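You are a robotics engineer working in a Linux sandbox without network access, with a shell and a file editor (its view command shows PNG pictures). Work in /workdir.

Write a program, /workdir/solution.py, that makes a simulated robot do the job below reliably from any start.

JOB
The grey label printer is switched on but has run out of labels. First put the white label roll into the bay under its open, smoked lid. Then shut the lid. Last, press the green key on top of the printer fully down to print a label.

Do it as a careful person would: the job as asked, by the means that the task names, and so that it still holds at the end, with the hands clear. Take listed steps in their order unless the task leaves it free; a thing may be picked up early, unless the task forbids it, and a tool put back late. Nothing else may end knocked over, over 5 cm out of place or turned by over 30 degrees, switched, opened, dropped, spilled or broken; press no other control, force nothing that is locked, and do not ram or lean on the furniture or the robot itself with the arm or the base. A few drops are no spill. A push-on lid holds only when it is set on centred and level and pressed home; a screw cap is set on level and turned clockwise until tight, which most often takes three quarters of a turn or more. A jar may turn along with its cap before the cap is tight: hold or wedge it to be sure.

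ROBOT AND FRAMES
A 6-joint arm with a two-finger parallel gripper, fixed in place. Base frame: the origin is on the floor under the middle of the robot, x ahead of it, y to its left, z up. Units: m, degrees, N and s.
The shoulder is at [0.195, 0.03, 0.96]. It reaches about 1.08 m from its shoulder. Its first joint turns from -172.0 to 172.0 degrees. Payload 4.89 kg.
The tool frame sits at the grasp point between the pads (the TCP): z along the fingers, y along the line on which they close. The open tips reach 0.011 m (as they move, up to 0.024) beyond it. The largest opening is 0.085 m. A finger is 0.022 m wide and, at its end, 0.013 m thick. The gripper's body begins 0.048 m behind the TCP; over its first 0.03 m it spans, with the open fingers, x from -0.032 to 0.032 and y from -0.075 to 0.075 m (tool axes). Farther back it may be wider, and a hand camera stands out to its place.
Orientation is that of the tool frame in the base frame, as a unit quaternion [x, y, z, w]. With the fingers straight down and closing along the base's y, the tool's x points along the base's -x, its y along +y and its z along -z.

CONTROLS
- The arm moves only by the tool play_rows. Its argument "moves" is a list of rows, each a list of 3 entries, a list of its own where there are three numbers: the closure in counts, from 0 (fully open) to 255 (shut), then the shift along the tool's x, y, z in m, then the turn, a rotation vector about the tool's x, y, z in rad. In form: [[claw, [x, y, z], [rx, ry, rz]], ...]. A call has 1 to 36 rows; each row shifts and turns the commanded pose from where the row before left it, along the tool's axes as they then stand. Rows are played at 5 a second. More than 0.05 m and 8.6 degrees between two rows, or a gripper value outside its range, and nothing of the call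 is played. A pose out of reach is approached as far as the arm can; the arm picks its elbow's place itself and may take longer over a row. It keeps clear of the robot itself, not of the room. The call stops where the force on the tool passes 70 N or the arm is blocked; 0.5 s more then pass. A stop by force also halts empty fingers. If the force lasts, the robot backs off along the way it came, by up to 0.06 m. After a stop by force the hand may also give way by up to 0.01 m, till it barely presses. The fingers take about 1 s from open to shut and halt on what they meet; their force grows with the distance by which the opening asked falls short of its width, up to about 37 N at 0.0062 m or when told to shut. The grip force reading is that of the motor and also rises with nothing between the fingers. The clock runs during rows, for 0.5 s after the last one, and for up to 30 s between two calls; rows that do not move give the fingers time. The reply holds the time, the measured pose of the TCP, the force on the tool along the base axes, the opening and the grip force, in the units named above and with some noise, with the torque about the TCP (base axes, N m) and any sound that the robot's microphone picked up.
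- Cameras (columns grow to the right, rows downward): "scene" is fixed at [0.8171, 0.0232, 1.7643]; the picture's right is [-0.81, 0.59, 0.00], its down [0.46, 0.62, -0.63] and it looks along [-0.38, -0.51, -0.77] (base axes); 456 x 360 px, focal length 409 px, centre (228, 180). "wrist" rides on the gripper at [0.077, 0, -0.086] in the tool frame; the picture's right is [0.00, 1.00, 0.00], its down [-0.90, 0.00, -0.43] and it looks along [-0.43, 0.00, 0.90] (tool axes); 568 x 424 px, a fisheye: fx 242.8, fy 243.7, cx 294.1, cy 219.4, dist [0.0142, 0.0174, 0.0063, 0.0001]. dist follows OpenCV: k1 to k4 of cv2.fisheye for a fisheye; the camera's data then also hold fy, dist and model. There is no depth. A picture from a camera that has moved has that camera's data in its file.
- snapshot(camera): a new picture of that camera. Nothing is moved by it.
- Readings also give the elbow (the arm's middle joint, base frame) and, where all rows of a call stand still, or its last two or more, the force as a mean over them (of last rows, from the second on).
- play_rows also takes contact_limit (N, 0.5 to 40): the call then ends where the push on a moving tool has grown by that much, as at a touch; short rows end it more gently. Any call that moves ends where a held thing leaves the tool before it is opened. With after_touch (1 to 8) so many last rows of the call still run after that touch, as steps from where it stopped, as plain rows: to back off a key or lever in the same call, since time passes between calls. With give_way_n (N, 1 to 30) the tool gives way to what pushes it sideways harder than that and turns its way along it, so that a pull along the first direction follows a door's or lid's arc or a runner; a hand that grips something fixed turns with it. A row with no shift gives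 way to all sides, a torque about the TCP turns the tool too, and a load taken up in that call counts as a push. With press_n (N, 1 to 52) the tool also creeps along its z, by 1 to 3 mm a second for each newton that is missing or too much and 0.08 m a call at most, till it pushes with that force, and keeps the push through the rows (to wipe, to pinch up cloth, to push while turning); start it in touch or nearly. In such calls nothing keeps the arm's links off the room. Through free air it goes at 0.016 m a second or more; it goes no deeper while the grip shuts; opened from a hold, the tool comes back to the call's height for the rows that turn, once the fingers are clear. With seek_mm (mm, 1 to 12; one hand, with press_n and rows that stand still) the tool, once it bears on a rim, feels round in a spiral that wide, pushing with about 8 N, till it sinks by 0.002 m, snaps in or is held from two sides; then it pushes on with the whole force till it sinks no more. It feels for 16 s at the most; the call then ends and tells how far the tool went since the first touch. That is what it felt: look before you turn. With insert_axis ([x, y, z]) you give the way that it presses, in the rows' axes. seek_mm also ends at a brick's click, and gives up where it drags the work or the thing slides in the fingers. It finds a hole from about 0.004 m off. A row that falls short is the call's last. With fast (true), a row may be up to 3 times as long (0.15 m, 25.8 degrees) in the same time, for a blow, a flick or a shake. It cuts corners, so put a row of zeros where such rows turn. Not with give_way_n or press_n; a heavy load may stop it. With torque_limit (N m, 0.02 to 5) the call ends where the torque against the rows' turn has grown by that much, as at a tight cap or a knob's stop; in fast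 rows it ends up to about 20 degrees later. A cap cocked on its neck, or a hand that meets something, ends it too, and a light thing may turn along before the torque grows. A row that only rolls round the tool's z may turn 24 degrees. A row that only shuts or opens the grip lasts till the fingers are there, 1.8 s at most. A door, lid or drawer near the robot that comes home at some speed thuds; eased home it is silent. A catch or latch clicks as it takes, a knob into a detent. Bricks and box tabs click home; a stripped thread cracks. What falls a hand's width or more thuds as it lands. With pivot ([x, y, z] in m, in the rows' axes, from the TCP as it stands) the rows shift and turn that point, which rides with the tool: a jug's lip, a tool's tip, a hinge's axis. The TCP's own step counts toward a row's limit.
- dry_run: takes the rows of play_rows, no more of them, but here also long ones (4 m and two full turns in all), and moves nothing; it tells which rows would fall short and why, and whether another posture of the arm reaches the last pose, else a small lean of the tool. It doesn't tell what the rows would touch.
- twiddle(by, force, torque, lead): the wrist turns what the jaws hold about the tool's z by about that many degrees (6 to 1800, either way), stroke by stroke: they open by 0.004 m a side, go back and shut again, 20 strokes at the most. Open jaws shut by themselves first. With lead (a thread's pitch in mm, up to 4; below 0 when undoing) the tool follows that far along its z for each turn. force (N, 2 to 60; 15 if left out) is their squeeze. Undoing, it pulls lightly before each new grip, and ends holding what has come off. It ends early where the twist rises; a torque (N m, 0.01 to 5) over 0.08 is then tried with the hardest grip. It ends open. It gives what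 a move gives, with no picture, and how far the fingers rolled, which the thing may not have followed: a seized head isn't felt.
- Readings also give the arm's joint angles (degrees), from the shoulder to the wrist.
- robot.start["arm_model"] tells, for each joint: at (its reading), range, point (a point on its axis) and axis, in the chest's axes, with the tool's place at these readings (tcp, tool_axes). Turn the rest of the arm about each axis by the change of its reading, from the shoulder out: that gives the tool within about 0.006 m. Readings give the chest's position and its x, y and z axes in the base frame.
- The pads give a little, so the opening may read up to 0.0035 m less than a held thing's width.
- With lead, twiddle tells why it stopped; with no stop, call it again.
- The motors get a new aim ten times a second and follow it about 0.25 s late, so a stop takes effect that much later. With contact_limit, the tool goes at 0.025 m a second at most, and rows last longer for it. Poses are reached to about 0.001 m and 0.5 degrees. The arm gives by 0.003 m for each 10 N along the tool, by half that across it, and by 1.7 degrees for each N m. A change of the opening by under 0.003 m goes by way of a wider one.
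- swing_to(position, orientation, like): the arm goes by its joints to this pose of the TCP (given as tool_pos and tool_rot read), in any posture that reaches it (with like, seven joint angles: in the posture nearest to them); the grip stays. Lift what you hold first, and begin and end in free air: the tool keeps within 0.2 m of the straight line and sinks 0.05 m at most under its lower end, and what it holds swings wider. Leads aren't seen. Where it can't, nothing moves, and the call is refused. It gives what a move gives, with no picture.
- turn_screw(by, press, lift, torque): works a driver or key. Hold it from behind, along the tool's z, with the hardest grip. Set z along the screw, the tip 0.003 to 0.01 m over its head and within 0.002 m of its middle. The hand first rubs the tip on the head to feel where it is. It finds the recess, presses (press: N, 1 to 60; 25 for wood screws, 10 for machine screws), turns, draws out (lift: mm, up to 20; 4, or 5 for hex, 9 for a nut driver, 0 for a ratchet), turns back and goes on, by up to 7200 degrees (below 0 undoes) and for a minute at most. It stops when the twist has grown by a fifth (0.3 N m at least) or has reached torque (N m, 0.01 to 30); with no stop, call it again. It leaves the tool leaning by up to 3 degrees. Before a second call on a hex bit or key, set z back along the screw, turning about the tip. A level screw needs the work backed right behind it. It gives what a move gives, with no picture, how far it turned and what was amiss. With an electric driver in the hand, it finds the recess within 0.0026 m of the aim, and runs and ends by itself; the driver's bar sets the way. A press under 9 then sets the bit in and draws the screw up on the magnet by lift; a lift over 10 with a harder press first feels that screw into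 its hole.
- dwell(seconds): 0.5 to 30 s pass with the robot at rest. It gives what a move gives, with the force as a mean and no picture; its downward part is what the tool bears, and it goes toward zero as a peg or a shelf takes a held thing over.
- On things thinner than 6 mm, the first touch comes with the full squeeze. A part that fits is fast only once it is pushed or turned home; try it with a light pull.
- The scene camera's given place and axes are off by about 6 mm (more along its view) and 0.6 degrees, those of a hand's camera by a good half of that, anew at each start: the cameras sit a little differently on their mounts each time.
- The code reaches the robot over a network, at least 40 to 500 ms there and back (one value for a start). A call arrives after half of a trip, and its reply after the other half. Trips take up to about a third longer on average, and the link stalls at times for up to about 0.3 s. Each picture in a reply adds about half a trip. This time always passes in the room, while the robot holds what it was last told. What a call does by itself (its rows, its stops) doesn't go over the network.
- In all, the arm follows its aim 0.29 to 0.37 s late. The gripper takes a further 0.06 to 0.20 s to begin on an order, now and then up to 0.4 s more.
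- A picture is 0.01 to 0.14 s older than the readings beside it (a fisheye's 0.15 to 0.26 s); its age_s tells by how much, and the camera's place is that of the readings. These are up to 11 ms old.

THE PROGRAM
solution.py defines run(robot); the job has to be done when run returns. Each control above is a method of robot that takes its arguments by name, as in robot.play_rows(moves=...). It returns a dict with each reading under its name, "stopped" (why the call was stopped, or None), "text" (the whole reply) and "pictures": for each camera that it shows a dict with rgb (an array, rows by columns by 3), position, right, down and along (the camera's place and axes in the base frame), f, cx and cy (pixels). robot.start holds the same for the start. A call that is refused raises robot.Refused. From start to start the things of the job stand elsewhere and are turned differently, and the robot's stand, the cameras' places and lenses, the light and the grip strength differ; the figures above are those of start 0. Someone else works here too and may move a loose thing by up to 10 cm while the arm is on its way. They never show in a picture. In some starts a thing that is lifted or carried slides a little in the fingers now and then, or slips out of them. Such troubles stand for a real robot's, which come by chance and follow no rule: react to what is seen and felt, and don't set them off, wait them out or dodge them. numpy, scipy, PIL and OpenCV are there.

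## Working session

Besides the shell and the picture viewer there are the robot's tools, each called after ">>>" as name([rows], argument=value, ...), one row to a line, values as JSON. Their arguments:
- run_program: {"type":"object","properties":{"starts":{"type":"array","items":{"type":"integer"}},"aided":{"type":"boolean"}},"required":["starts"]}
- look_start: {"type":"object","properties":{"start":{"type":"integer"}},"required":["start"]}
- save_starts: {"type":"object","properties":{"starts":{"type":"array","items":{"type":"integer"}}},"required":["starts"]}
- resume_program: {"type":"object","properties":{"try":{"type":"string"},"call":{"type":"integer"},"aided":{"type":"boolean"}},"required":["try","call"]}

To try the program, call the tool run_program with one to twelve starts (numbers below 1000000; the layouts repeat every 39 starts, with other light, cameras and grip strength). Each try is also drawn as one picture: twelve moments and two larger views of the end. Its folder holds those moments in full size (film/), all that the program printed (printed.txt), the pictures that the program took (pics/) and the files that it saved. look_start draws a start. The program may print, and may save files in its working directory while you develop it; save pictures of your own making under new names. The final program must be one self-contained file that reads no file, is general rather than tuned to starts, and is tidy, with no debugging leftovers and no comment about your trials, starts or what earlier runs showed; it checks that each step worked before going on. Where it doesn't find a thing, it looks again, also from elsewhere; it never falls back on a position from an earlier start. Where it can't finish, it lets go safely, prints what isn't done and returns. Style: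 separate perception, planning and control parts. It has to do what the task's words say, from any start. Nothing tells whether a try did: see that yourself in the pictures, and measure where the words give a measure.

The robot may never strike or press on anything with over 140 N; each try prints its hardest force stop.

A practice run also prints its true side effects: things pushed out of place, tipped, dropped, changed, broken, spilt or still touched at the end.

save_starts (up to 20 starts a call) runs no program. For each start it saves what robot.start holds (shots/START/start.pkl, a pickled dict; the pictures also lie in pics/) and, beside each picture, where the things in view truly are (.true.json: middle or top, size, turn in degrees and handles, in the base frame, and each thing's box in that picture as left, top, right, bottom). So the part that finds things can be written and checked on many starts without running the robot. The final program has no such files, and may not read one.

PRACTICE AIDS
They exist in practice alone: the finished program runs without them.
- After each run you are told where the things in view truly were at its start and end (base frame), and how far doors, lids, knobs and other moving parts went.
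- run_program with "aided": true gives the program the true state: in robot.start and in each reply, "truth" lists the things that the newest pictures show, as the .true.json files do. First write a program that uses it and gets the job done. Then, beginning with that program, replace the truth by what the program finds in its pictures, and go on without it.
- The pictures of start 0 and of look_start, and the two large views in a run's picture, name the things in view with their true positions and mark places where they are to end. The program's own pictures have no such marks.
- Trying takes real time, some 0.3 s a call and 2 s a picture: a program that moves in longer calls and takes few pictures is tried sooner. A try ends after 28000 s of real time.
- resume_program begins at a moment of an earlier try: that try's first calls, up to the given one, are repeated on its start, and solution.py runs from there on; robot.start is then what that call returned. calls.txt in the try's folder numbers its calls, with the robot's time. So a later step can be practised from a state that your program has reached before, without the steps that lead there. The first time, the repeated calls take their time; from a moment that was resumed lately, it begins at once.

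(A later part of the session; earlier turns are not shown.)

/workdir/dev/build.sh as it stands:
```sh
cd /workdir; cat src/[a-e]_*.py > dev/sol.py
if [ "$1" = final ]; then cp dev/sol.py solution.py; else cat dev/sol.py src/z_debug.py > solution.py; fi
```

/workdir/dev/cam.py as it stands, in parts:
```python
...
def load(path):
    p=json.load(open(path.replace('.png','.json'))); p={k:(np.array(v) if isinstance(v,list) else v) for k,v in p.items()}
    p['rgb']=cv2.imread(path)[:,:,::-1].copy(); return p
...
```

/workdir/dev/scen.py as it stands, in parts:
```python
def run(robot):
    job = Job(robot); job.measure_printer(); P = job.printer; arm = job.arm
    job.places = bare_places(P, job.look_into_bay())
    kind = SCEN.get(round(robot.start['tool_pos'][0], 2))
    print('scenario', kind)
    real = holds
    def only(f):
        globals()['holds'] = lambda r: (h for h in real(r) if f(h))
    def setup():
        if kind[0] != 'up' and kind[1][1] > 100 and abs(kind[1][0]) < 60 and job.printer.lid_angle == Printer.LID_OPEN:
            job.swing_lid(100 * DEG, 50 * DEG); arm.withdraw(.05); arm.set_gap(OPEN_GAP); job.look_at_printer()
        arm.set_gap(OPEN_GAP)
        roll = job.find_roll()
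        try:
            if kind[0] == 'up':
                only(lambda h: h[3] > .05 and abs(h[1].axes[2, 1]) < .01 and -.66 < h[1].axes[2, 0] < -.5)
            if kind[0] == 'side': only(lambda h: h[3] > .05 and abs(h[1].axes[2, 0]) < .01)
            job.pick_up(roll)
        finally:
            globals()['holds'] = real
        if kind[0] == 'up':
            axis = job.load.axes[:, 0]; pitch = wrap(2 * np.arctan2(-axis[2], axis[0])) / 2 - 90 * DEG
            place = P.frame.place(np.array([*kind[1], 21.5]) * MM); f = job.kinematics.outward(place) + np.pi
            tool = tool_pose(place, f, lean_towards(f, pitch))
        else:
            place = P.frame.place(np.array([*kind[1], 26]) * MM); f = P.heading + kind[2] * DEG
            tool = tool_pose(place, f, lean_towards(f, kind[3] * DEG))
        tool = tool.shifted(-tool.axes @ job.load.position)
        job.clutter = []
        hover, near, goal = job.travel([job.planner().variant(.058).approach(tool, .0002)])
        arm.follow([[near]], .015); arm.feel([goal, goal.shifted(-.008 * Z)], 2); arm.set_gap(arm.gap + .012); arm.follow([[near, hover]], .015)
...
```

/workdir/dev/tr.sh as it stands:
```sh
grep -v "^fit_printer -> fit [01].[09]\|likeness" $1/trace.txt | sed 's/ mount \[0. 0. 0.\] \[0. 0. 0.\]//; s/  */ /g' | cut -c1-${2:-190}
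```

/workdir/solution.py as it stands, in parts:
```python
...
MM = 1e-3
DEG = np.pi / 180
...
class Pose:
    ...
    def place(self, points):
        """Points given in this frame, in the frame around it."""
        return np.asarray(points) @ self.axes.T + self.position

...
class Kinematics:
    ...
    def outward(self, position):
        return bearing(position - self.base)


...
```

View /workdir/dev/t.png

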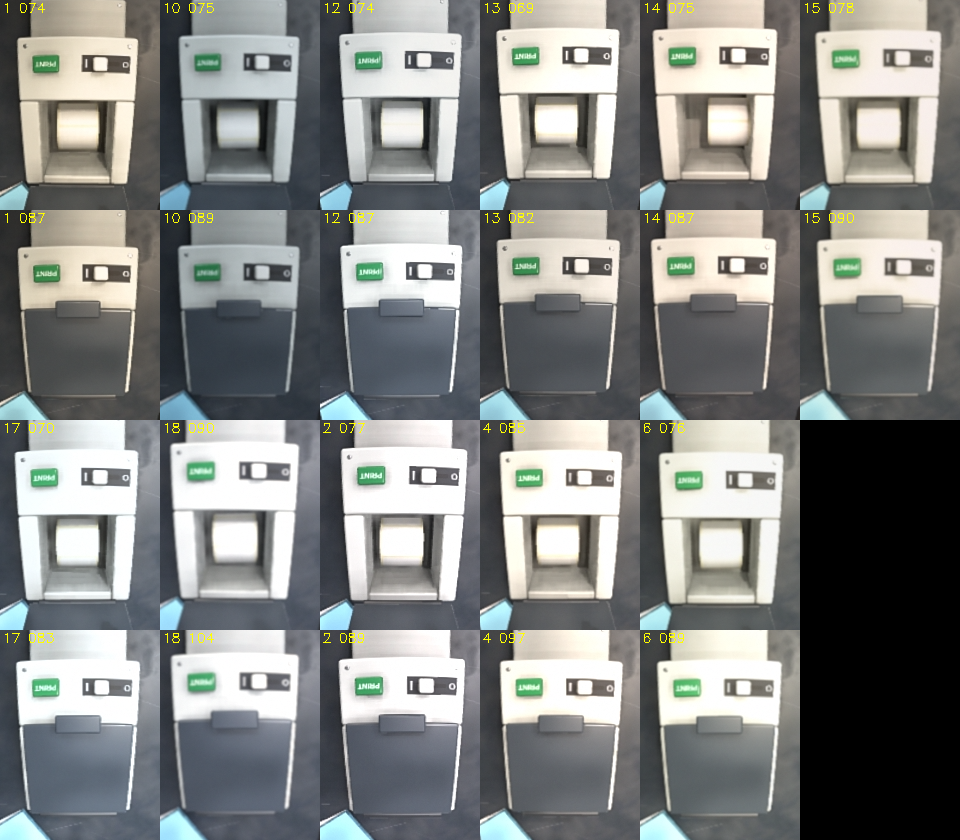

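>>> run_program(starts=[21,22,24,26,27,28,30,31,32,35,37])

```text
start 21: the program ran to its end; ended at 169 s after 85 calls; force stops 0; side effects: none; picture: runs/023_start21/film.png
truly, at the start (base frame, m): label roll middle [0.511, -0.163, 0.945], turned 165.0 degrees; label printer lid middle [0.523, -0.523, 1.048], turned to 95.0 degrees (shut 0.0, open 105.0); print key middle [0.412, -0.451, 1.0], slid to -0.0 (shut 0.0, open 0.002)
truly, at the end (base frame, m): label printer lid middle [0.487, -0.487, 1.003], turned to -0.0 degrees (shut 0.0, open 105.0); print key middle [0.412, -0.451, 1.0], slid to -0.0 (shut 0.0, open 0.002); label printer switch middle [0.445, -0.417, 1.004], slid to 0.012 (shut 0.0, open 0.012); label printer middle [0.449, -0.449, 0.959], turned -135.0 degrees; square sticky note pack middle [0.521, -0.65, 0.925], turned -102.0 degrees; square sticky note pack middle [0.425, -0.733, 0.925], turned -156.0 degrees; gel pen middle [0.697, -0.68, 0.991], turned -41.0 degrees; gel pen middle [0.677, -0.7, 0.991], turned 6.0 degrees; gel pen middle [0.737, -0.641, 0.991], turned -135.0 degrees; gel pen middle [0.638, -0.74, 0.991], turned 100.0 degrees; barcode reader switch middle [0.74, -0.325, 0.962], slid to 0.0 (shut 0.0, open 0.012); barcode reader middle [0.76, -0.414, 0.961], turned -135.0 degrees; gel pen middle [0.74, -0.683, 0.991], turned -166.0 degrees; gel pen middle [0.68, -0.742, 0.991], turned -25.0 degrees; gel pen middle [0.759, -0.663, 0.991], turned 147.0 degrees; gel pen middle [0.66, -0.762, 0.991], turned 22.0 degrees
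truly, parts that move: label printer lid turns from 0 (shut) to 105 (open) degrees: 95 at the start, -0 to 95 on the way, -0 at the end; print key slides from 0 (shut) to 2 (open) mm: -0 at the start, -0 to 2 on the way, -0 at the end; label printer switch slides from 0 (shut) to 12 (open) mm: 12 at the start, 12 to 12 on the way, 12 at the end; barcode reader switch slides from 0 (shut) to 12 (open) mm: 0 at the start, 0 to 0 on the way, 0 at the end; kitchen scale tare button slides from 0 (shut) to 2 (open) mm: -0 at the start, -0 to -0 on the way, -0 at the end
Setback: the roll slipped out of the fingers.
Done.

start 22: the program ran to its end; ended at 217 s after 110 calls; force stops 0; side effects: none; picture: runs/023_start22/film.png
truly, at the start (base frame, m): label roll middle [0.64, -0.108, 0.945], turned 17.0 degrees; roll bay top [0.484, -0.484, 0.932], turned -135.0 degrees; label printer lid middle [0.523, -0.523, 1.048], turned to 95.0 degrees (shut 0.0, open 105.0); print key middle [0.412, -0.451, 1.0], slid to -0.0 (shut 0.0, open 0.002); label printer switch middle [0.446, -0.417, 1.004], slid to 0.012 (shut 0.0, open 0.012); label printer middle [0.449, -0.449, 0.959], turned -135.0 degrees
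truly, at the end (base frame, m): label printer lid middle [0.487, -0.487, 1.003], turned to -0.0 degrees (shut 0.0, open 105.0); print key middle [0.412, -0.451, 1.0], slid to -0.0 (shut 0.0, open 0.002); label printer switch middle [0.446, -0.417, 1.004], slid to 0.012 (shut 0.0, open 0.012); label printer middle [0.449, -0.449, 0.959], turned -135.0 degrees; square sticky note pack middle [0.521, -0.65, 0.925], turned -102.0 degrees; pen cap middle [0.678, -0.7, 1.049], turned 6.0 degrees; pen cap middle [0.698, -0.68, 1.049], turned -41.0 degrees; pen cap middle [0.737, -0.641, 1.049], turned -135.0 degrees; pen cap middle [0.638, -0.739, 1.049], turned 100.0 degrees; square sticky note pack middle [0.425, -0.733, 0.925], turned -156.0 degrees; gel pen middle [0.697, -0.68, 0.991], turned -41.0 degrees; gel pen middle [0.678, -0.7, 0.991], turned 6.0 degrees; pen cap middle [0.72, -0.703, 1.049], turned -119.0 degrees; pen cap middle [0.7, -0.723, 1.049], turned -72.0 degrees; pen cap middle [0.739, -0.683, 1.049], turned -166.0 degrees; gel pen middle [0.737, -0.641, 0.991], turned -135.0 degrees
truly, parts that move: label printer lid turns from 0 (shut) to 105 (open) degrees: 95 at the start, -0 to 95 on the way, -0 at the end; print key slides from 0 (shut) to 2 (open) mm: -0 at the start, -0 to 2 on the way, -0 at the end; label printer switch slides from 0 (shut) to 12 (open) mm: 12 at the start, 12 to 12 on the way, 12 at the end; barcode reader switch slides from 0 (shut) to 12 (open) mm: 0 at the start, 0 to 0 on the way, 0 at the end; kitchen scale tare button slides from 0 (shut) to 2 (open) mm: -0 at the start, -0 to -0 on the way, -0 at the end; second drawer unit drawer slides from 0 (shut) to 445 (open) mm: 0 at the start, 0 to 0 on the way, 0 at the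 end
Setback: the roll slipped out of the fingers.
Done.

start 24: the program ran to its end; ended at 148 s after 76 calls; force stops 0; side effects: none; picture: runs/023_start24/film.png
truly, at the start (base frame, m): label roll middle [0.646, -0.254, 0.945], turned -99.0 degrees; label printer lid middle [0.594, -0.594, 1.048], turned to 95.0 degrees (shut 0.0, open 105.0); print key middle [0.482, -0.522, 1.0], slid to -0.0 (shut 0.0, open 0.002)
truly, at the end (base frame, m): label printer lid middle [0.558, -0.557, 1.003], turned to -0.0 degrees (shut 0.0, open 105.0); print key middle [0.482, -0.522, 1.0], slid to -0.0 (shut 0.0, open 0.002); label printer switch middle [0.516, -0.488, 1.004], slid to 0.012 (shut 0.0, open 0.012); label printer middle [0.52, -0.52, 0.959], turned -135.0 degrees; square sticky note pack middle [0.591, -0.721, 0.925], turned -102.0 degrees; square sticky note pack middle [0.496, -0.804, 0.925], turned -156.0 degrees; gel pen middle [0.768, -0.751, 0.991], turned -41.0 degrees; gel pen middle [0.748, -0.771, 0.991], turned 6.0 degrees; gel pen middle [0.808, -0.711, 0.991], turned -135.0 degrees; gel pen middle [0.709, -0.81, 0.991], turned 100.0 degrees; barcode reader switch middle [0.81, -0.396, 0.962], slid to 0.0 (shut 0.0, open 0.012); barcode reader middle [0.831, -0.484, 0.961], turned -135.0 degrees; gel pen middle [0.81, -0.754, 0.991], turned -166.0 degrees; square sticky note pack middle [0.637, -0.855, 0.925], turned -131.0 degrees; small sticky note pack middle [0.345, -0.847, 0.925], turned -130.0 degrees; pen stand middle [0.818, -0.82, 1.032], turned -135.0 degrees
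truly, parts that move: label printer lid turns from 0 (shut) to 105 (open) degrees: 95 at the start, -0 to 95 on the way, -0 at the end; print key slides from 0 (shut) to 2 (open) mm: -0 at the start, -0 to 2 on the way, -0 at the end; label printer switch slides from 0 (shut) to 12 (open) mm: 12 at the start, 12 to 12 on the way, 12 at the end; barcode reader switch slides from 0 (shut) to 12 (open) mm: 0 at the start, 0 to 0 on the way, 0 at the end; kitchen scale tare button slides from 0 (shut) to 2 (open) mm: -0 at the start, -0 to -0 on the way, -0 at the end
Done.

start 26: the program ran to its end; ended at 186 s after 85 calls; force stops 0; side effects: none; picture: runs/023_start26/film.png
truly, at the start (base frame, m): label roll middle [0.646, -0.173, 0.945], turned 19.0 degrees; roll bay top [0.449, -0.52, 0.932], turned -135.0 degrees; label printer lid middle [0.488, -0.559, 1.048], turned to 95.0 degrees (shut 0.0, open 105.0); print key middle [0.376, -0.486, 1.0], slid to -0.0 (shut 0.0, open 0.002); label printer switch middle [0.41, -0.452, 1.004], slid to 0.012 (shut 0.0, open 0.012); barcode reader switch middle [0.704, -0.36, 0.962], slid to 0.0 (shut 0.0, open 0.012)
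truly, at the end (base frame, m): label printer lid middle [0.451, -0.522, 1.003], turned to -0.0 degrees (shut 0.0, open 105.0); print key middle [0.376, -0.486, 1.0], slid to -0.0 (shut 0.0, open 0.002); label printer switch middle [0.41, -0.452, 1.004], slid to 0.012 (shut 0.0, open 0.012); label printer middle [0.414, -0.484, 0.959], turned -135.0 degrees; square sticky note pack middle [0.485, -0.685, 0.925], turned -102.0 degrees; square sticky note pack middle [0.39, -0.768, 0.925], turned -156.0 degrees; gel pen middle [0.662, -0.715, 0.991], turned -41.0 degrees; gel pen middle [0.642, -0.735, 0.991], turned 6.0 degrees; gel pen middle [0.702, -0.676, 0.991], turned -135.0 degrees; gel pen middle [0.603, -0.775, 0.991], turned 100.0 degrees; barcode reader switch middle [0.704, -0.36, 0.962], slid to 0.0 (shut 0.0, open 0.012); barcode reader middle [0.725, -0.449, 0.961], turned -135.0 degrees; square sticky note pack middle [0.53, -0.82, 0.925], turned -131.0 degrees; small sticky note pack middle [0.239, -0.811, 0.925], turned -130.0 degrees; square sticky note pack middle [0.316, -0.868, 0.925], turned -118.0 degrees; pen stand middle [0.712, -0.785, 1.032], turned -135.0 degrees
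truly, parts that move: label printer lid turns from 0 (shut) to 105 (open) degrees: 95 at the start, -0 to 95 on the way, -0 at the end; print key slides from 0 (shut) to 2 (open) mm: -0 at the start, -0 to 2 on the way, -0 at the end; label printer switch slides from 0 (shut) to 12 (open) mm: 12 at the start, 12 to 12 on the way, 12 at the end; barcode reader switch slides from 0 (shut) to 12 (open) mm: 0 at the start, 0 to 0 on the way, 0 at the end; kitchen scale tare button slides from 0 (shut) to 2 (open) mm: -0 at the start, -0 to -0 on the way, -0 at the end
Done.

start 27: the program ran to its end; ended at 189 s after 84 calls; force stops 0; side effects: none; picture: runs/023_start27/film.png
truly, at the start (base frame, m): label roll middle [0.513, -0.385, 0.945], turned -65.0 degrees; label printer lid middle [0.488, -0.559, 1.048], turned to 95.0 degrees (shut 0.0, open 105.0); print key middle [0.376, -0.486, 1.0], slid to -0.0 (shut 0.0, open 0.002)
truly, at the end (base frame, m): label printer lid middle [0.451, -0.523, 1.003], turned to -0.0 degrees (shut 0.0, open 105.0); print key middle [0.376, -0.487, 1.0], slid to -0.0 (shut 0.0, open 0.002); label printer switch middle [0.41, -0.453, 1.004], slid to 0.012 (shut 0.0, open 0.012); label printer middle [0.413, -0.485, 0.959], turned -135.0 degrees; square sticky note pack middle [0.485, -0.685, 0.925], turned -102.0 degrees; pen cap middle [0.643, -0.735, 1.049], turned 6.0 degrees; pen cap middle [0.662, -0.716, 1.049], turned -41.0 degrees; pen cap middle [0.603, -0.775, 1.049], turned 100.0 degrees; pen cap middle [0.701, -0.676, 1.049], turned -135.0 degrees; square sticky note pack middle [0.39, -0.768, 0.925], turned -156.0 degrees; gel pen middle [0.662, -0.715, 0.991], turned -41.0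 degrees; gel pen middle [0.642, -0.735, 0.991], turned 6.0 degrees; pen cap middle [0.684, -0.738, 1.049], turned -119.0 degrees; pen cap middle [0.665, -0.758, 1.049], turned -72.0 degrees; pen cap middle [0.704, -0.718, 1.049], turned -166.0 degrees; pen cap middle [0.645, -0.778, 1.049], turned -25.0 degrees
truly, parts that move: label printer lid turns from 0 (shut) to 105 (open) degrees: 95 at the start, -0 to 95.2 on the way, -0 at the end; print key slides from 0 (shut) to 2 (open) mm: -0 at the start, -0 to 2 on the way, -0 at the end; label printer switch slides from 0 (shut) to 12 (open) mm: 12 at the start, 12 to 12 on the way, 12 at the end; barcode reader switch slides from 0 (shut) to 12 (open) mm: 0 at the start, 0 to 0 on the way, 0 at the end; kitchen scale tare button slides from 0 (shut) to 2 (open) mm: -0 at the start, -0 to -0 on the way, -0 at the end
Done.

start 28: the program ran to its end; ended at 173 s after 78 calls; force stops 0; side effects: none; picture: runs/023_start28/film.png
truly, at the start (base frame, m): label roll middle [0.507, -0.373, 0.945], turned -167.0 degrees; label printer lid middle [0.488, -0.559, 1.048], turned to 95.0 degrees (shut 0.0, open 105.0); print key middle [0.376, -0.486, 1.0], slid to -0.0 (shut 0.0, open 0.002); label printer switch middle [0.41, -0.453, 1.004], slid to 0.012 (shut 0.0, open 0.012)
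truly, at the end (base frame, m): label printer lid middle [0.451, -0.522, 1.003], turned to -0.0 degrees (shut 0.0, open 105.0); print key middle [0.376, -0.486, 1.0], slid to -0.0 (shut 0.0, open 0.002); label printer switch middle [0.41, -0.453, 1.004], slid to 0.012 (shut 0.0, open 0.012); label printer middle [0.414, -0.484, 0.959], turned -135.0 degrees; square sticky note pack middle [0.485, -0.685, 0.925], turned -102.0 degrees; pen cap middle [0.642, -0.735, 1.049], turned 6.0 degrees; pen cap middle [0.662, -0.716, 1.049], turned -41.0 degrees; pen cap middle [0.701, -0.676, 1.049], turned -135.0 degrees; pen cap middle [0.602, -0.775, 1.049], turned 100.0 degrees; square sticky note pack middle [0.39, -0.768, 0.925], turned -156.0 degrees; gel pen middle [0.662, -0.716, 0.991], turned -41.0 degrees; gel pen middle [0.642, -0.735, 0.991], turned 6.0 degrees; pen cap middle [0.684, -0.739, 1.049], turned -119.0 degrees; pen cap middle [0.665, -0.758, 1.049], turned -72.0 degrees; pen cap middle [0.704, -0.719, 1.049], turned -166.0 degrees; gel pen middle [0.701, -0.676, 0.991], turned -135.0 degrees
truly, parts that move: label printer lid turns from 0 (shut) to 105 (open) degrees: 95 at the start, -0 to 95 on the way, -0 at the end; print key slides from 0 (shut) to 2 (open) mm: -0 at the start, -0 to 2 on the way, -0 at the end; label printer switch slides from 0 (shut) to 12 (open) mm: 12 at the start, 12 to 12 on the way, 12 at the end; barcode reader switch slides from 0 (shut) to 12 (open) mm: 0 at the start, 0 to 0 on the way, 0 at the end; kitchen scale tare button slides from 0 (shut) to 2 (open) mm: -0 at the start, -0 to -0 on the way, -0 at the end
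Done.

start 30: the program ran to its end; ended at 166 s after 89 calls; force stops 0; side effects: none; picture: runs/023_start30/film.png
truly, at the start (base frame, m): label roll middle [0.597, -0.416, 0.945], turned -127.0 degrees; label printer lid middle [0.559, -0.629, 1.048], turned to 95.0 degrees (shut 0.0, open 105.0); print key middle [0.447, -0.557, 1.0], slid to -0.0 (shut 0.0, open 0.002); label printer switch middle [0.481, -0.523, 1.004], slid to 0.012 (shut 0.0, open 0.012)
truly, at the end (base frame, m): label printer lid middle [0.522, -0.593, 1.003], turned to -0.0 degrees (shut 0.0, open 105.0); print key middle [0.447, -0.557, 1.0], slid to -0.0 (shut 0.0, open 0.002); label printer switch middle [0.481, -0.523, 1.004], slid to 0.012 (shut 0.0, open 0.012); label printer middle [0.484, -0.555, 0.959], turned -135.0 degrees; square sticky note pack middle [0.556, -0.756, 0.925], turned -102.0 degrees; pen cap middle [0.713, -0.806, 1.049], turned 6.0 degrees; pen cap middle [0.733, -0.786, 1.049], turned -41.0 degrees; pen cap middle [0.772, -0.747, 1.049], turned -135.0 degrees; pen cap middle [0.673, -0.845, 1.049], turned 100.0 degrees; square sticky note pack middle [0.461, -0.839, 0.925], turned -156.0 degrees; gel pen middle [0.733, -0.786, 0.991], turned -41.0 degrees; gel pen middle [0.713, -0.806, 0.991], turned 6.0 degrees; pen cap middle [0.755, -0.809, 1.049], turned -119.0 degrees; pen cap middle [0.736, -0.829, 1.049], turned -72.0 degrees; pen cap middle [0.775, -0.789, 1.049], turned -166.0 degrees; gel pen middle [0.772, -0.747, 0.991], turned -135.0 degrees
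truly, parts that move: label printer lid turns from 0 (shut) to 105 (open) degrees: 95 at the start, -0 to 95.1 on the way, -0 at the end; print key slides from 0 (shut) to 2 (open) mm: -0 at the start, -0 to 2 on the way, -0 at the end; label printer switch slides from 0 (shut) to 12 (open) mm: 12 at the start, 12 to 12 on the way, 12 at the end; barcode reader switch slides from 0 (shut) to 12 (open) mm: 0 at the start, 0 to 0 on the way, 0 at the end; kitchen scale tare button slides from 0 (shut) to 2 (open) mm: -0 at the start, -0 to -0 on the way, -0 at the end
Done.

start 31: the program ran to its end; ended at 206 s after 90 calls; force stops 0; side effects: none; picture: runs/023_start31/film.png
truly, at the start (base frame, m): label roll middle [0.654, -0.214, 0.945], turned 124.0 degrees; roll bay top [0.52, -0.59, 0.932], turned -135.0 degrees; label printer lid middle [0.559, -0.629, 1.048], turned to 95.0 degrees (shut 0.0, open 105.0); print key middle [0.447, -0.557, 1.0], slid to -0.0 (shut 0.0, open 0.002)
truly, at the end (base frame, m): label printer lid middle [0.522, -0.593, 1.003], turned to -0.0 degrees (shut 0.0, open 105.0); print key middle [0.447, -0.557, 1.0], slid to -0.0 (shut 0.0, open 0.002); label printer switch middle [0.481, -0.523, 1.004], slid to 0.012 (shut 0.0, open 0.012); label printer middle [0.484, -0.555, 0.959], turned -135.0 degrees; square sticky note pack middle [0.556, -0.756, 0.925], turned -102.0 degrees; square sticky note pack middle [0.461, -0.839, 0.925], turned -156.0 degrees; gel pen middle [0.713, -0.806, 0.991], turned 6.0 degrees; gel pen middle [0.733, -0.786, 0.991], turned -41.0 degrees; gel pen middle [0.673, -0.846, 0.991], turned 100.0 degrees; gel pen middle [0.772, -0.747, 0.991], turned -135.0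 degrees; barcode reader switch middle [0.775, -0.431, 0.962], slid to 0.0 (shut 0.0, open 0.012); barcode reader middle [0.796, -0.52, 0.961], turned -135.0 degrees; gel pen middle [0.716, -0.848, 0.991], turned -25.0 degrees; gel pen middle [0.775, -0.789, 0.991], turned -166.0 degrees; square sticky note pack middle [0.601, -0.891, 0.925], turned -131.0 degrees; small sticky note pack middle [0.309, -0.882, 0.925], turned -130.0 degrees
truly, parts that move: label printer lid turns from 0 (shut) to 105 (open) degrees: 95 at the start, -0 to 95 on the way, -0 at the end; print key slides from 0 (shut) to 2 (open) mm: -0 at the start, -0 to 2 on the way, -0 at the end; label printer switch slides from 0 (shut) to 12 (open) mm: 12 at the start, 12 to 12 on the way, 12 at the end; barcode reader switch slides from 0 (shut) to 12 (open) mm: 0 at the start, 0 to 0 on the way, 0 at the end; kitchen scale tare button slides from 0 (shut) to 2 (open) mm: -0 at the start, -0 to -0 on the way, -0 at the end
Done.

start 32: the program ran to its end; ended at 182 s after 81 calls; force stops 0; side effects: none; picture: runs/023_start32/film.png
truly, at the start (base frame, m): label roll middle [0.611, -0.144, 0.945], turned -172.0 degrees; roll bay top [0.484, -0.555, 0.932], turned -135.0 degrees; label printer lid middle [0.523, -0.594, 1.048], turned to 95.0 degrees (shut 0.0, open 105.0); print key middle [0.412, -0.522, 1.0], slid to -0.0 (shut 0.0, open 0.002)
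truly, at the end (base frame, m): label printer lid middle [0.487, -0.558, 1.003], turned to -0.0 degrees (shut 0.0, open 105.0); print key middle [0.411, -0.522, 1.0], slid to -0.0 (shut 0.0, open 0.002); label printer switch middle [0.445, -0.488, 1.004], slid to 0.012 (shut 0.0, open 0.012); label printer middle [0.449, -0.52, 0.959], turned -135.0 degrees; square sticky note pack middle [0.521, -0.721, 0.925], turned -102.0 degrees; square sticky note pack middle [0.425, -0.804, 0.925], turned -156.0 degrees; gel pen middle [0.697, -0.751, 0.991], turned -41.0 degrees; gel pen middle [0.677, -0.771, 0.991], turned 6.0 degrees; gel pen middle [0.737, -0.711, 0.991], turned -135.0 degrees; gel pen middle [0.638, -0.81, 0.991], turned 100.0 degrees; barcode reader switch middle [0.74, -0.396, 0.962], slid to 0.0 (shut 0.0, open 0.012); barcode reader middle [0.76, -0.484, 0.961], turned -135.0 degrees; square sticky note pack middle [0.566, -0.856, 0.925], turned -131.0 degrees; small sticky note pack middle [0.274, -0.847, 0.925], turned -130.0 degrees; square sticky note pack middle [0.351, -0.904, 0.925], turned -118.0 degrees; pen stand middle [0.747, -0.82, 1.032], turned -135.0 degrees
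truly, parts that move: label printer lid turns from 0 (shut) to 105 (open) degrees: 95 at the start, -0 to 95 on the way, -0 at the end; print key slides from 0 (shut) to 2 (open) mm: -0 at the start, -0 to 2 on the way, -0 at the end; label printer switch slides from 0 (shut) to 12 (open) mm: 12 at the start, 12 to 12 on the way, 12 at the end; barcode reader switch slides from 0 (shut) to 12 (open) mm: 0 at the start, 0 to 0 on the way, 0 at the end; kitchen scale tare button slides from 0 (shut) to 2 (open) mm: -0 at the start, -0 to -0 on the way, -0 at the end; top drawer unit drawer slides from 0 (shut) to 445 (open) mm: 0 at the start, 0 to 0 on the way, 0 at the end
Done.

start 35: the program ran to its end; ended at 182 s after 75 calls; force stops 0; side effects: none; picture: runs/023_start35/film.png
truly, at the start (base frame, m): label roll middle [0.471, -0.304, 0.945], turned 112.0 degrees; label printer lid middle [0.488, -0.629, 1.048], turned to 95.0 degrees (shut 0.0, open 105.0); print key middle [0.376, -0.557, 1.0], slid to -0.0 (shut 0.0, open 0.002)
truly, at the end (base frame, m): label printer lid middle [0.451, -0.593, 1.003], turned to -0.0 degrees (shut 0.0, open 105.0); print key middle [0.376, -0.557, 1.0], slid to -0.0 (shut 0.0, open 0.002); label printer switch middle [0.41, -0.523, 1.004], slid to 0.012 (shut 0.0, open 0.012); label printer middle [0.414, -0.555, 0.959], turned -135.0 degrees; square sticky note pack middle [0.485, -0.756, 0.925], turned -102.0 degrees; square sticky note pack middle [0.39, -0.839, 0.925], turned -156.0 degrees; gel pen middle [0.662, -0.786, 0.991], turned -41.0 degrees; gel pen middle [0.642, -0.806, 0.991], turned 6.0 degrees; gel pen middle [0.702, -0.747, 0.991], turned -135.0 degrees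; gel pen middle [0.603, -0.846, 0.991], turned 100.0 degrees; barcode reader switch middle [0.704, -0.431, 0.962], slid to 0.0 (shut 0.0, open 0.012); barcode reader middle [0.725, -0.52, 0.961], turned -135.0 degrees; gel pen middle [0.704, -0.789, 0.991], turned -166.0 degrees; gel pen middle [0.645, -0.848, 0.991], turned -25.0 degrees; gel pen middle [0.724, -0.769, 0.991], turned 147.0 degrees; gel pen middle [0.625, -0.868, 0.991], turned 22.0 degrees
truly, parts that move: label printer lid turns from 0 (shut) to 105 (open) degrees: 95 at the start, -0 to 95 on the way, -0 at the end; print key slides from 0 (shut) to 2 (open) mm: -0 at the start, -0 to 2 on the way, -0 at the end; label printer switch slides from 0 (shut) to 12 (open) mm: 12 at the start, 12 to 12 on the way, 12 at the end; barcode reader switch slides from 0 (shut) to 12 (open) mm: 0 at the start, 0 to 0 on the way, 0 at the end; kitchen scale tare button slides from 0 (shut) to 2 (open) mm: -0 at the start, -0 to -0 on the way, -0 at the end
Done.

start 37: the program ran to its end; ended at 184 s after 83 calls; force stops 0; side effects: none; picture: runs/023_start37/film.png
truly, at the start (base frame, m): label roll middle [0.66, -0.193, 0.945], turned 51.0 degrees; roll bay top [0.449, -0.59, 0.932], turned -135.0 degrees; label printer lid middle [0.488, -0.629, 1.048], turned to 95.0 degrees (shut 0.0, open 105.0); print key middle [0.376, -0.557, 1.0], slid to -0.0 (shut 0.0, open 0.002); label printer switch middle [0.41, -0.523, 1.004], slid to 0.012 (shut 0.0, open 0.012)
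truly, at the end (base frame, m): label printer lid middle [0.452, -0.593, 1.003], turned to -0.0 degrees (shut 0.0, open 105.0); print key middle [0.376, -0.557, 1.0], slid to -0.0 (shut 0.0, open 0.002); label printer switch middle [0.41, -0.523, 1.004], slid to 0.012 (shut 0.0, open 0.012); label printer middle [0.414, -0.555, 0.959], turned -135.0 degrees; square sticky note pack middle [0.485, -0.756, 0.925], turned -102.0 degrees; square sticky note pack middle [0.39, -0.839, 0.925], turned -156.0 degrees; gel pen middle [0.662, -0.786, 0.991], turned -41.0 degrees; gel pen middle [0.642, -0.806, 0.991], turned 6.0 degrees; gel pen middle [0.702, -0.747, 0.991], turned -135.0 degrees; gel pen middle [0.603, -0.846, 0.991], turned 100.0 degrees; barcode reader switch middle [0.704, -0.431, 0.962], slid to 0.0 (shut 0.0, open 0.012); barcode reader middle [0.725, -0.52, 0.961], turned -135.0 degrees; gel pen middle [0.685, -0.809, 0.991], turned -119.0 degrees; gel pen middle [0.704, -0.789, 0.991], turned -166.0 degrees; gel pen middle [0.645, -0.848, 0.991], turned -25.0 degrees; gel pen middle [0.724, -0.769, 0.991], turned 147.0 degrees
truly, parts that move: label printer lid turns from 0 (shut) to 105 (open) degrees: 95 at the start, -0 to 95 on the way, -0 at the end; print key slides from 0 (shut) to 2 (open) mm: -0 at the start, -0 to 2 on the way, -0 at the end; label printer switch slides from 0 (shut) to 12 (open) mm: 12 at the start, 12 to 12 on the way, 12 at the end; barcode reader switch slides from 0 (shut) to 12 (open) mm: 0 at the start, 0 to 0 on the way, 0 at the end; kitchen scale tare button slides from 0 (shut) to 2 (open) mm: -0 at the start, -0 to -0 on the way, -0 at the end
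Done.
```

```bash
cd /workdir; for d in runs/02[123]_*; do echo -n "$(basename $d): "; echo "None $(grep -c '^track_roll -> None\|^confirm_roll -> None\|^search_printer -> None' $d/trace.txt) REF $(grep -c REFUSED $d/trace.txt) grasps $(grep -c '^grasp' $d/trace.txt) stops $(grep -c 'stopped' $d/trace.txt) $(grep '^grasp' $d/trace.txt | tail -1 | sed 's/  */ /g' | cut -c7-60) maxF $(grep -o 'F\[[^]]*\]' $d/trace.txt | tr -d 'F[]' | awk '{m=sqrt($1*$1+$2*$2+$3*$3); if(m>M)M=m}END{printf "%.0f",M}')"; done; for s in 21 22; do sh dev/tr.sh runs/023_start$s 150 | grep "^grasp\|^==\|confirm\|^!!\|stopped\|REFU\|track_roll\|held\|roll_in"; done
```

```text
021_start16: None 0 REF 0 grasps 2 stops 2 [-354.7 2.6 52.9] h86 l0 xz0.0 gap63 w43 roll [-354.7  maxF 9
021_start23: None 0 REF 0 grasps 2 stops 2 [-228.7 39.6 53.1] h68 l0 xz0.0 gap63 w43 roll [-228.7 maxF 10
021_start25: None 0 REF 0 grasps 2 stops 2 [-123.8 164.9 53.1] h139 l0 xz0.0 gap63 w43 roll [-123 maxF 10
021_start33: None 0 REF 0 grasps 2 stops 2 [-430.7 2.6 53.2] h-71 l0 xz0.0 gap63 w43 roll [-430.7 maxF 10
021_start36: None 0 REF 0 grasps 2 stops 2 [-170.1 -9.2 53.3] h-42 l0 xz0.0 gap63 w43 roll [-170. maxF 12
021_start5: None 0 REF 0 grasps 2 stops 2 [-281. -145.1 53.1] h5 l0 xz0.0 gap63 w43 roll [-281.  maxF 9
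021_start8: None 0 REF 0 grasps 5 stops 3 [-385.9 94.1 53.2] h57 l0 xz0.0 gap63 w43 roll [-385.9 maxF 10
021_start9: None 0 REF 0 grasps 4 stops 2 [-276.3 -91.1 53. ] h121 l0 xz0.0 gap63 w43 roll [-276 maxF 9
022_start1: None 0 REF 0 grasps 2 stops 1 [-306. 12.3 53.1] h42 l0 xz0.0 gap63 w43 roll [-306. 1 maxF 9
022_start10: None 0 REF 0 grasps 2 stops 1 [-311.3 -30.3 53.3] h-44 l0 xz0.0 gap63 w43 roll [-311 maxF 9
022_start12: None 0 REF 0 grasps 2 stops 1 [-346.6 -133.5 53.1] h28 l0 xz0.0 gap63 w43 roll [-346 maxF 12
022_start13: None 0 REF 0 grasps 2 stops 2 [-249.9 -151.2 53.2] h-33 l0 xz0.0 gap63 w43 roll [-24 maxF 9
022_start14: None 0 REF 0 grasps 2 stops 2 [-173. 33. 53.2] h35 l0 xz0.0 gap63 w43 roll [-173. 33 maxF 10
022_start15: None 0 REF 0 grasps 2 stops 1 [-333.6 -168.2 53.2] h-56 l0 xz0.0 gap63 w43 roll [-33 maxF 10
022_start17: None 0 REF 0 grasps 2 stops 1 [-172. 22.8 53.2] h-81 l0 xz0.0 gap63 w43 roll [-172.  maxF 10
022_start18: None 0 REF 0 grasps 4 stops 2 [-401.5 -126.8 53.8] h23 l0 xz0.0 gap63 w43 roll [-401 maxF 9
022_start2: None 0 REF 0 grasps 2 stops 1 [-164.3 -125. 53.1] h71 l0 xz0.0 gap63 w43 roll [-164. maxF 9
022_start4: None 0 REF 0 grasps 2 stops 1 [-340.7 -24.1 53.1] h-40 l0 xz0.0 gap63 w43 roll [-340 maxF 11
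022_start6: None 0 REF 0 grasps 2 stops 1 [-203.4 29.6 53.4] h-41 l0 xz0.0 gap63 w43 roll [-203. maxF 10
023_start21: None 0 REF 0 grasps 2 stops 2 [-246.4 -158.1 53.2] h-60 l0 xz0.0 gap63 w43 roll [-24 maxF 11
023_start22: None 0 REF 0 grasps 4 stops 2 [-312.1 -67.9 53.6] h-23 l0 xz0.0 gap63 w43 roll [-312 maxF 9
023_start24: None 0 REF 0 grasps 2 stops 1 [-276.7 -99.2 53.2] h36 l0 xz0.0 gap63 w43 roll [-276. maxF 11
023_start26: None 0 REF 0 grasps 4 stops 2 [-441.2 -26.2 53.3] h-26 l0 xz0.0 gap63 w43 roll [-441 maxF 10
023_start27: None 0 REF 0 grasps 2 stops 1 [-141.2 -0.3 53.2] h70 l0 xz0.0 gap63 w43 roll [-141.2 maxF 9
023_start28: None 0 REF 0 grasps 2 stops 1 [-144.9 -14.6 53.2] h-32 l0 xz0.0 gap63 w43 roll [-144 maxF 9
023_start30: None 0 REF 0 grasps 2 stops 1 [-177.5 -19.4 53.4] h8 l0 xz0.0 gap63 w43 roll [-177.5 maxF 8
023_start31: None 0 REF 0 grasps 4 stops 2 [-346. -71.4 53.2] h83 l0 xz0.0 gap63 w43 roll [-346.  maxF 11
023_start32: None 0 REF 0 grasps 2 stops 1 [-379.7 -151.9 53.3] h-37 l0 xz0.0 gap63 w43 roll [-37 maxF 8
023_start35: None 0 REF 0 grasps 2 stops 1 [-217. -137.9 53.1] h67 l0 xz0.0 gap63 w43 roll [-217. maxF 11
023_start37: None 0 REF 0 grasps 2 stops 1 [-430.5 -80.8 53. ] h6 l0 xz0.0 gap63 w43 roll [-430.5 maxF 11
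== measure_printer
== load_roll
roll_in_bay -> False (0.9s)
== find_roll
track_roll -> pose [ 509.3 -162.8 945.9] yaw -14.9 (0.1s)
confirm_roll -> pose [ 510.3 -162.8 945.7] yaw -14.7 (0.5s)
== reach_for
grasp [-246.9 -158. 53. ] h-60 l0 xz0.0 gap63 w43 roll [-246.9 -158. 26. ] (2.6s)
track_roll -> pose [ 509.9 -163.1 945.9] yaw -14.6 (0.1s)
grasp [-246.4 -158.1 53.2] h-60 l0 xz0.0 gap63 w43 roll [-246.4 -158.1 26.2] (2.1s)
track_roll -> pose [ 509.8 -162.8 945.8] yaw -14.6 (0.1s)
== put_roll_into_bay
held_roll -> pose [ 480.7 -482.6 1059.4] yaw 45.6 (0.1s)
 play n28 {'contact_limit': 3} t110 at [ -0.2 48.8 110. ] h-0 l0 err [ 0.6 -0.2 25. ] F[ 0.1 0.5 -0.3] gap0.1 stopped in row 22: the held thing left t
!! put_roll_into_bay the roll slipped out of the fingers
!! load_roll the roll slipped out of the fingers
== get_clear
== load_roll
roll_in_bay -> True (1.2s)
== shut_lid
== swing_lid
 play n9 {'contact_limit': 6} t142 at [ 0.5 39.1 110. ] h0 l0 err [-1.2 0.5 6.1] F[-0.2 1. 1.5] gap0.0 stopped in row 9: the force on the tool changed
== press_key
== finish
== measure_printer
== load_roll
roll_in_bay -> False (0.9s)
== find_roll
track_roll -> pose [ 639.3 -108.5 946.3] yaw 16.8 (0.1s)
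confirm_roll -> pose [ 639.3 -108.4 946.2] yaw 16.7 (0.4s)
== reach_for
grasp [-376. -105.3 53. ] h-28 l0 xz0.0 gap63 w43 roll [-376. -105.3 26. ] (2.2s)
track_roll -> pose [ 639.9 -107.9 946.6] yaw 16.5 (0.1s)
grasp [-376.8 -105.3 53.3] h-29 l0 xz0.0 gap63 w43 roll [-376.8 -105.3 26.3] (2.4s)
track_roll -> pose [ 640.2 -108. 946.6] yaw 16.7 (0.1s)
== put_roll_into_bay
 play n26 t87 at [-220.5 -44.5 165.4] h-17 l0 err [ 91. 220.5 0.4] F[-0.2 0.9 -0.3] gap0.0 stopped in row 14: the held thing left the tool; the comman
!! put_roll_into_bay the roll slipped out of the fingers
!! load_roll the roll slipped out of the fingers
== get_clear
== load_roll
roll_in_bay -> False (1.3s)
== find_roll
track_roll -> pose [ 619.5 -180.1 946.2] yaw 22.7 (1.4s)
confirm_roll -> pose [ 619.4 -180.1 946.2] yaw 22.5 (0.6s)
== reach_for
grasp [-311.3 -68.7 53. ] h-23 l0 xz0.0 gap63 w43 roll [-311.3 -68.7 26. ] (3.3s)
track_roll -> pose [ 620.5 -180.1 946.8] yaw 22.5 (0.1s)
grasp [-312.1 -67.9 53.6] h-23 l0 xz0.0 gap63 w43 roll [-312.1 -67.9 26.6] (3.1s)
track_roll -> pose [ 620.5 -180. 947. ] yaw 22.5 (0.1s)
== put_roll_into_bay
held_roll -> pose [ 482.1 -482.1 1052.2] yaw 45.1 (0.1s)
roll_in_bay -> True (1.2s)
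== shut_lid
== swing_lid
 play n9 {'contact_limit': 6} t188 at [ 0.2 40.4 109.6] h-0 l0 err [-0. -0.2 5.6] F[-0.1 0.2 0.9] gap0.1 stopped in row 8: the force on the tool chang
== press_key
== finish
```

```bash
cd /workdir; for d in 022_start18 023_start26 023_start31; do echo "-- $d"; sh dev/tr.sh runs/$d 175 | sed -n '/== reach_for/,/== put_roll/p' | grep -v "^route\|search_roll"; done
```

```text
-- 022_start18
== reach_for
 play n19 t77 at [-348.2 -83.2 123.6] h48 l0 err [ 1.8 -2.4 -0. ] F[0. 0.3 0.2] gap85.0 
 play n4 t78 at [-348.5 -86. 123.5] h49 l0 err [ 0. -0.3 -0.1] F[-0.5 -0.7 -0.8] gap85.0 
grasp [-348.7 -86.2 53. ] h48 l0 xz0.0 gap63 w43 roll [-348.7 -86.2 26. ] (2.8s)
 play n1 t80 at [-348.5 -86. 123.5] h49 l0 err [ 0. -0.3 -0.1] F[-0.6 0.2 0.6] gap63.3 
track_roll -> pose [ 631.6 -138.5 946.7] yaw 94.3 (0.1s)
 play n4 t85 at [-349.2 -86.6 124.6] h49 l0 err [0.5 0.4 1. ] F[-0.1 0.6 -0.4] gap63.3 
grasp [-348.6 -86.6 53.4] h49 l0 xz0.0 gap63 w43 roll [-348.6 -86.6 26.4] (2.7s)
 play n19 {'contact_limit': 3} t88 at [-349.4 -89.4 69.3] h49 l1 err [-1.4 2.5 15.9] F[-0.3 0.8 2.6] gap63.2 stopped in row 16: the force on the tool changed by as much 
 play n8 t91 at [-349. -85.1 123.8] h49 l0 err [ 1.4 -0.8 0.2] F[ 0.5 -0.7 -0.2] gap63.1 
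 play n4 t92 at [-348.4 -87.6 123.9] h49 l0 err [-0.8 0.5 0.3] F[-0.1 0.1 0.2] gap63.1 
track_roll -> pose [639.3 -72.6 946.6] yaw 68.8 (1.4s)
 play n9 t100 at [-400.8 -128.8 124.3] h24 l0 err [-1.1 0.8 0.7] F[ 0.9 -0.5 0.4] gap63.1 
grasp [-401. -127.4 53.4] h23 l0 xz0.0 gap63 w43 roll [-401. -127.4 26.4] (2.5s)
track_roll -> pose [640.1 -72.7 947.1] yaw 68.9 (0.1s)
 play n3 t104 at [-401.4 -128.1 124.3] h24 l0 err [-1. 0.9 0.7] F[0.3 0.4 0.4] gap63.1 
grasp [-401.5 -126.8 53.8] h23 l0 xz0.0 gap63 w43 roll [-401.5 -126.8 26.8] (2.2s)
 play n19 {'contact_limit': 3} t108 at [-400.5 -127.4 54. ] h24 l0 err [-1.1 -0.3 0.2] F[-1.2 0.8 -0.6] gap63.1 
 play n2 t110 at [-400.5 -127.4 54.1] h24 l0 err [-1.1 -0.3 0.3] F[-0.3 0. 0.5] gap63.1 
track_roll -> pose [639.6 -72.3 946.8] yaw 68.9 (0.1s)
 play n1 t112 at [-400.5 -127.4 53.8] h24 l0 err [-1.1 -0.3 0. ] F[ 0.6 -0.5 -0.4] gap43.1 
 play n9 t115 at [-400.4 -127.1 124.7] h24 l0 err [-1. -0.5 1.1] F[ 0.5 0. -0.7] gap43.1 
 play n4 t116 at [-401.7 -126.9 123.4] h24 l0 err [ 0.1 0.3 -0.2] F[ 0.5 -0.1 0.9] gap43.1 
== put_roll_into_bay
-- 023_start26
== reach_for
 play n16 t74 at [-384.4 -56.3 123. ] h-26 l0 err [ 0.4 0.1 -0.6] F[-0.2 -0.4 0.1] gap85.2 
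grasp [-384. -56.6 53. ] h-26 l0 xz0.0 gap63 w43 roll [-384. -56.6 26. ] (2.3s)
 play n1 t76 at [-384.4 -56.3 123.1] h-26 l0 err [ 0.4 0.1 -0.5] F[ 0. 0.7 -0.4] gap63.2 
track_roll -> pose [ 644.5 -172.6 946.1] yaw 18.5 (0.1s)
 play n3 t81 at [-384.4 -56.3 123.1] h-26 l0 err [ 0.6 -0. -0.5] F[ 1.3 -0.1 0.1] gap63.2 
grasp [-383.9 -56.8 53.2] h-26 l0 xz0.0 gap63 w43 roll [-383.9 -56.8 26.2] (2.5s)
 play n19 {'contact_limit': 3} t85 at [-384.6 -56.6 67.2] h-26 l0 err [ 0.6 0.3 14. ] F[-0.2 0.1 -0.5] gap63.2 stopped in row 17: the force on the tool changed by as much 
 play n8 t87 at [-385.1 -56.2 123.9] h-26 l0 err [1.2 0.4 0.3] F[0.2 0.6 0.7] gap63.2 
track_roll -> pose [ 706.6 -154.2 945.9] yaw 18.4 (1.1s)
 play n7 t94 at [-440.2 -26.2 124.6] h-26 l0 err [-0.7 -0.3 1. ] F[0.6 0.6 0.4] gap63.2 
grasp [-440.9 -25.9 53. ] h-27 l0 xz0.0 gap63 w43 roll [-440.9 -25.9 26. ] (2.6s)
track_roll -> pose [ 706.6 -153.7 946.2] yaw 18.6 (0.1s)
 play n3 t98 at [-440.2 -26.2 124.6] h-26 l0 err [-0.7 -0.8 1. ] F[ 1.1 0.1 -0.1] gap63.2 
grasp [-441.2 -26.2 53.3] h-26 l0 xz0.0 gap63 w43 roll [-441.2 -26.2 26.3] (2.1s)
 play n19 {'contact_limit': 3} t103 at [-441.2 -26.4 53.5] h-26 l0 err [-0.1 0.1 0.2] F[ 0.3 -0.1 0. ] gap63.2 
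 play n2 t104 at [-441.2 -26.4 53.6] h-26 l0 err [-0.1 0.1 0.3] F[0.8 0.4 0.4] gap63.2 
track_roll -> pose [ 706.7 -153.8 946.3] yaw 18.7 (0.1s)
 play n1 t107 at [-441.3 -26.3 53.6] h-26 l0 err [-0. 0.1 0.3] F[-0.8 -0.2 0.1] gap43.3 
 play n9 t110 at [-441.7 -25.7 124.1] h-26 l0 err [ 0.7 -0.1 0.5] F[0.5 0.5 0.2] gap43.3 
== put_roll_into_bay
-- 023_start31
== reach_for
 play n22 t84 at [-358.7 -122.5 126.2] h78 l0 err [-0.8 -1. 2.6] F[-0.6 -0.7 -0.8] gap85.3 
 play n4 t85 at [-359.3 -123.2 123.4] h79 l0 err [-0.9 -0.1 -0.2] F[-0.6 -0.4 0.1] gap85.3 
grasp [-360. -122.6 53. ] h79 l0 xz0.0 gap63 w43 roll [-360. -122.6 26. ] (2.6s)
 play n1 t87 at [-359.3 -123.2 123.4] h79 l0 err [-0.9 -0.1 -0.2] F[ 0.8 -0.8 0.8] gap62.9 
track_roll -> pose [ 653.3 -213.9 945.7] yaw 123.6 (0.1s)
 play n3 t91 at [-359.7 -122.2 123.2] h79 l0 err [ 0.1 -0.2 -0.5] F[-0.1 0.3 0.5] gap62.9 
grasp [-359.8 -122.4 53. ] h79 l0 xz0.0 gap63 w43 roll [-359.8 -122.4 26. ] (1.9s)
 play n19 {'contact_limit': 3} t96 at [-359.9 -122.3 70.1] h79 l0 err [ 0.1 0. 17.1] F[-0.6 0.5 -0.3] gap62.9 stopped in row 16: the force on the tool changed by as much 
 play n8 t98 at [-359.8 -122.3 122.8] h79 l0 err [ 0.1 -0.1 -0.8] F[0.5 0.4 0.4] gap62.9 
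track_roll -> pose [ 679.4 -260.2 945.7] yaw 127.3 (0.9s)
 play n7 t105 at [-346.4 -70.8 123.1] h82 l0 err [ 0.7 0.2 -0.6] F[0.1 0.1 1.5] gap62.9 
grasp [-345.8 -71.2 53. ] h83 l0 xz0.0 gap63 w43 roll [-345.8 -71.2 26. ] (2.5s)
track_roll -> pose [ 679.5 -259.8 945.8] yaw 127.3 (0.1s)
 play n3 t110 at [-346.4 -70.9 123.1] h82 l0 err [ 0.6 -0.1 -0.6] F[1. 0.3 0.9] gap62.9 
grasp [-346. -71.4 53.2] h83 l0 xz0.0 gap63 w43 roll [-346. -71.4 26.2] (2.3s)
 play n19 {'contact_limit': 3} t115 at [-346.4 -71.2 53.7] h82 l0 err [0.4 0.1 0.6] F[-0.2 -0.8 0.1] gap62.9 
 play n2 t116 at [-346.4 -71.2 53.7] h82 l0 err [0.4 0.1 0.6] F[0.2 0.3 0.4] gap62.9 
track_roll -> pose [ 679.3 -260.2 946. ] yaw 127.3 (0.1s)
 play n1 t119 at [-346.5 -71.2 53.3] h82 l0 err [0.4 0.2 0.2] F[ 1. 0.5 -1. ] gap43.2 
 play n9 t122 at [-346.7 -71.3 123.7] h82 l0 err [0.5 0.4 0.1] F[ 0.1 0.9 -1.1] gap43.2 
== put_roll_into_bay
```

```bash
cd /workdir; python3 - <<'EOF'
s=open('dev/scen.py').read()
s=s.replace("kind = SCEN.get(round(robot.start['tool_pos'][0], 2))","kind = min(SCEN, key=lambda e: np.linalg.norm(np.array(e[0]) - robot.start['tool_pos']))[1]")
s=s.replace("place = P.frame.place(np.array([*kind[1], 26]) * MM)","place = P.frame.place(np.array([*kind[1][:2], 26 + sum(kind[1][2:])]) * MM)")
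s=s.replace("f = job.kinematics.outward(place) + np.pi\n","f = job.kinematics.outward(place) + np.pi if len(kind) < 3 else P.heading + kind[2] * DEG\n")
open('dev/scen.py','w').write(s)
EOF
cat > dev/mkscen.py <<'EOF'
import sys,pickle,os
S=eval(sys.argv[1]); os.system('sh /workdir/dev/build.sh; cat /workdir/dev/scen.py >> /workdir/solution.py')
open('/workdir/solution.py','a').write('SCEN='+repr([([float(x) for x in pickle.load(open(f'/workdir/shots/{k}/start.pkl','rb'))['tool_pos']],v) for k,v in S.items()])+'\n')
EOF
python3 dev/mkscen.py "{1:('side',(-79,50),90,0), 24:('end',(0,-1,78),0,0), 28:('up',(-85,30),90)}"; tail -1 solution.py
```

```text
SCEN=[([0.3928, -0.2658, 1.2661], ('side', (-79, 50), 90, 0)), ([0.4365, -0.0362, 1.2513], ('end', (0, -1, 78), 0, 0)), ([0.4493, -0.1517, 1.2552], ('up', (-85, 30), 90))]
```

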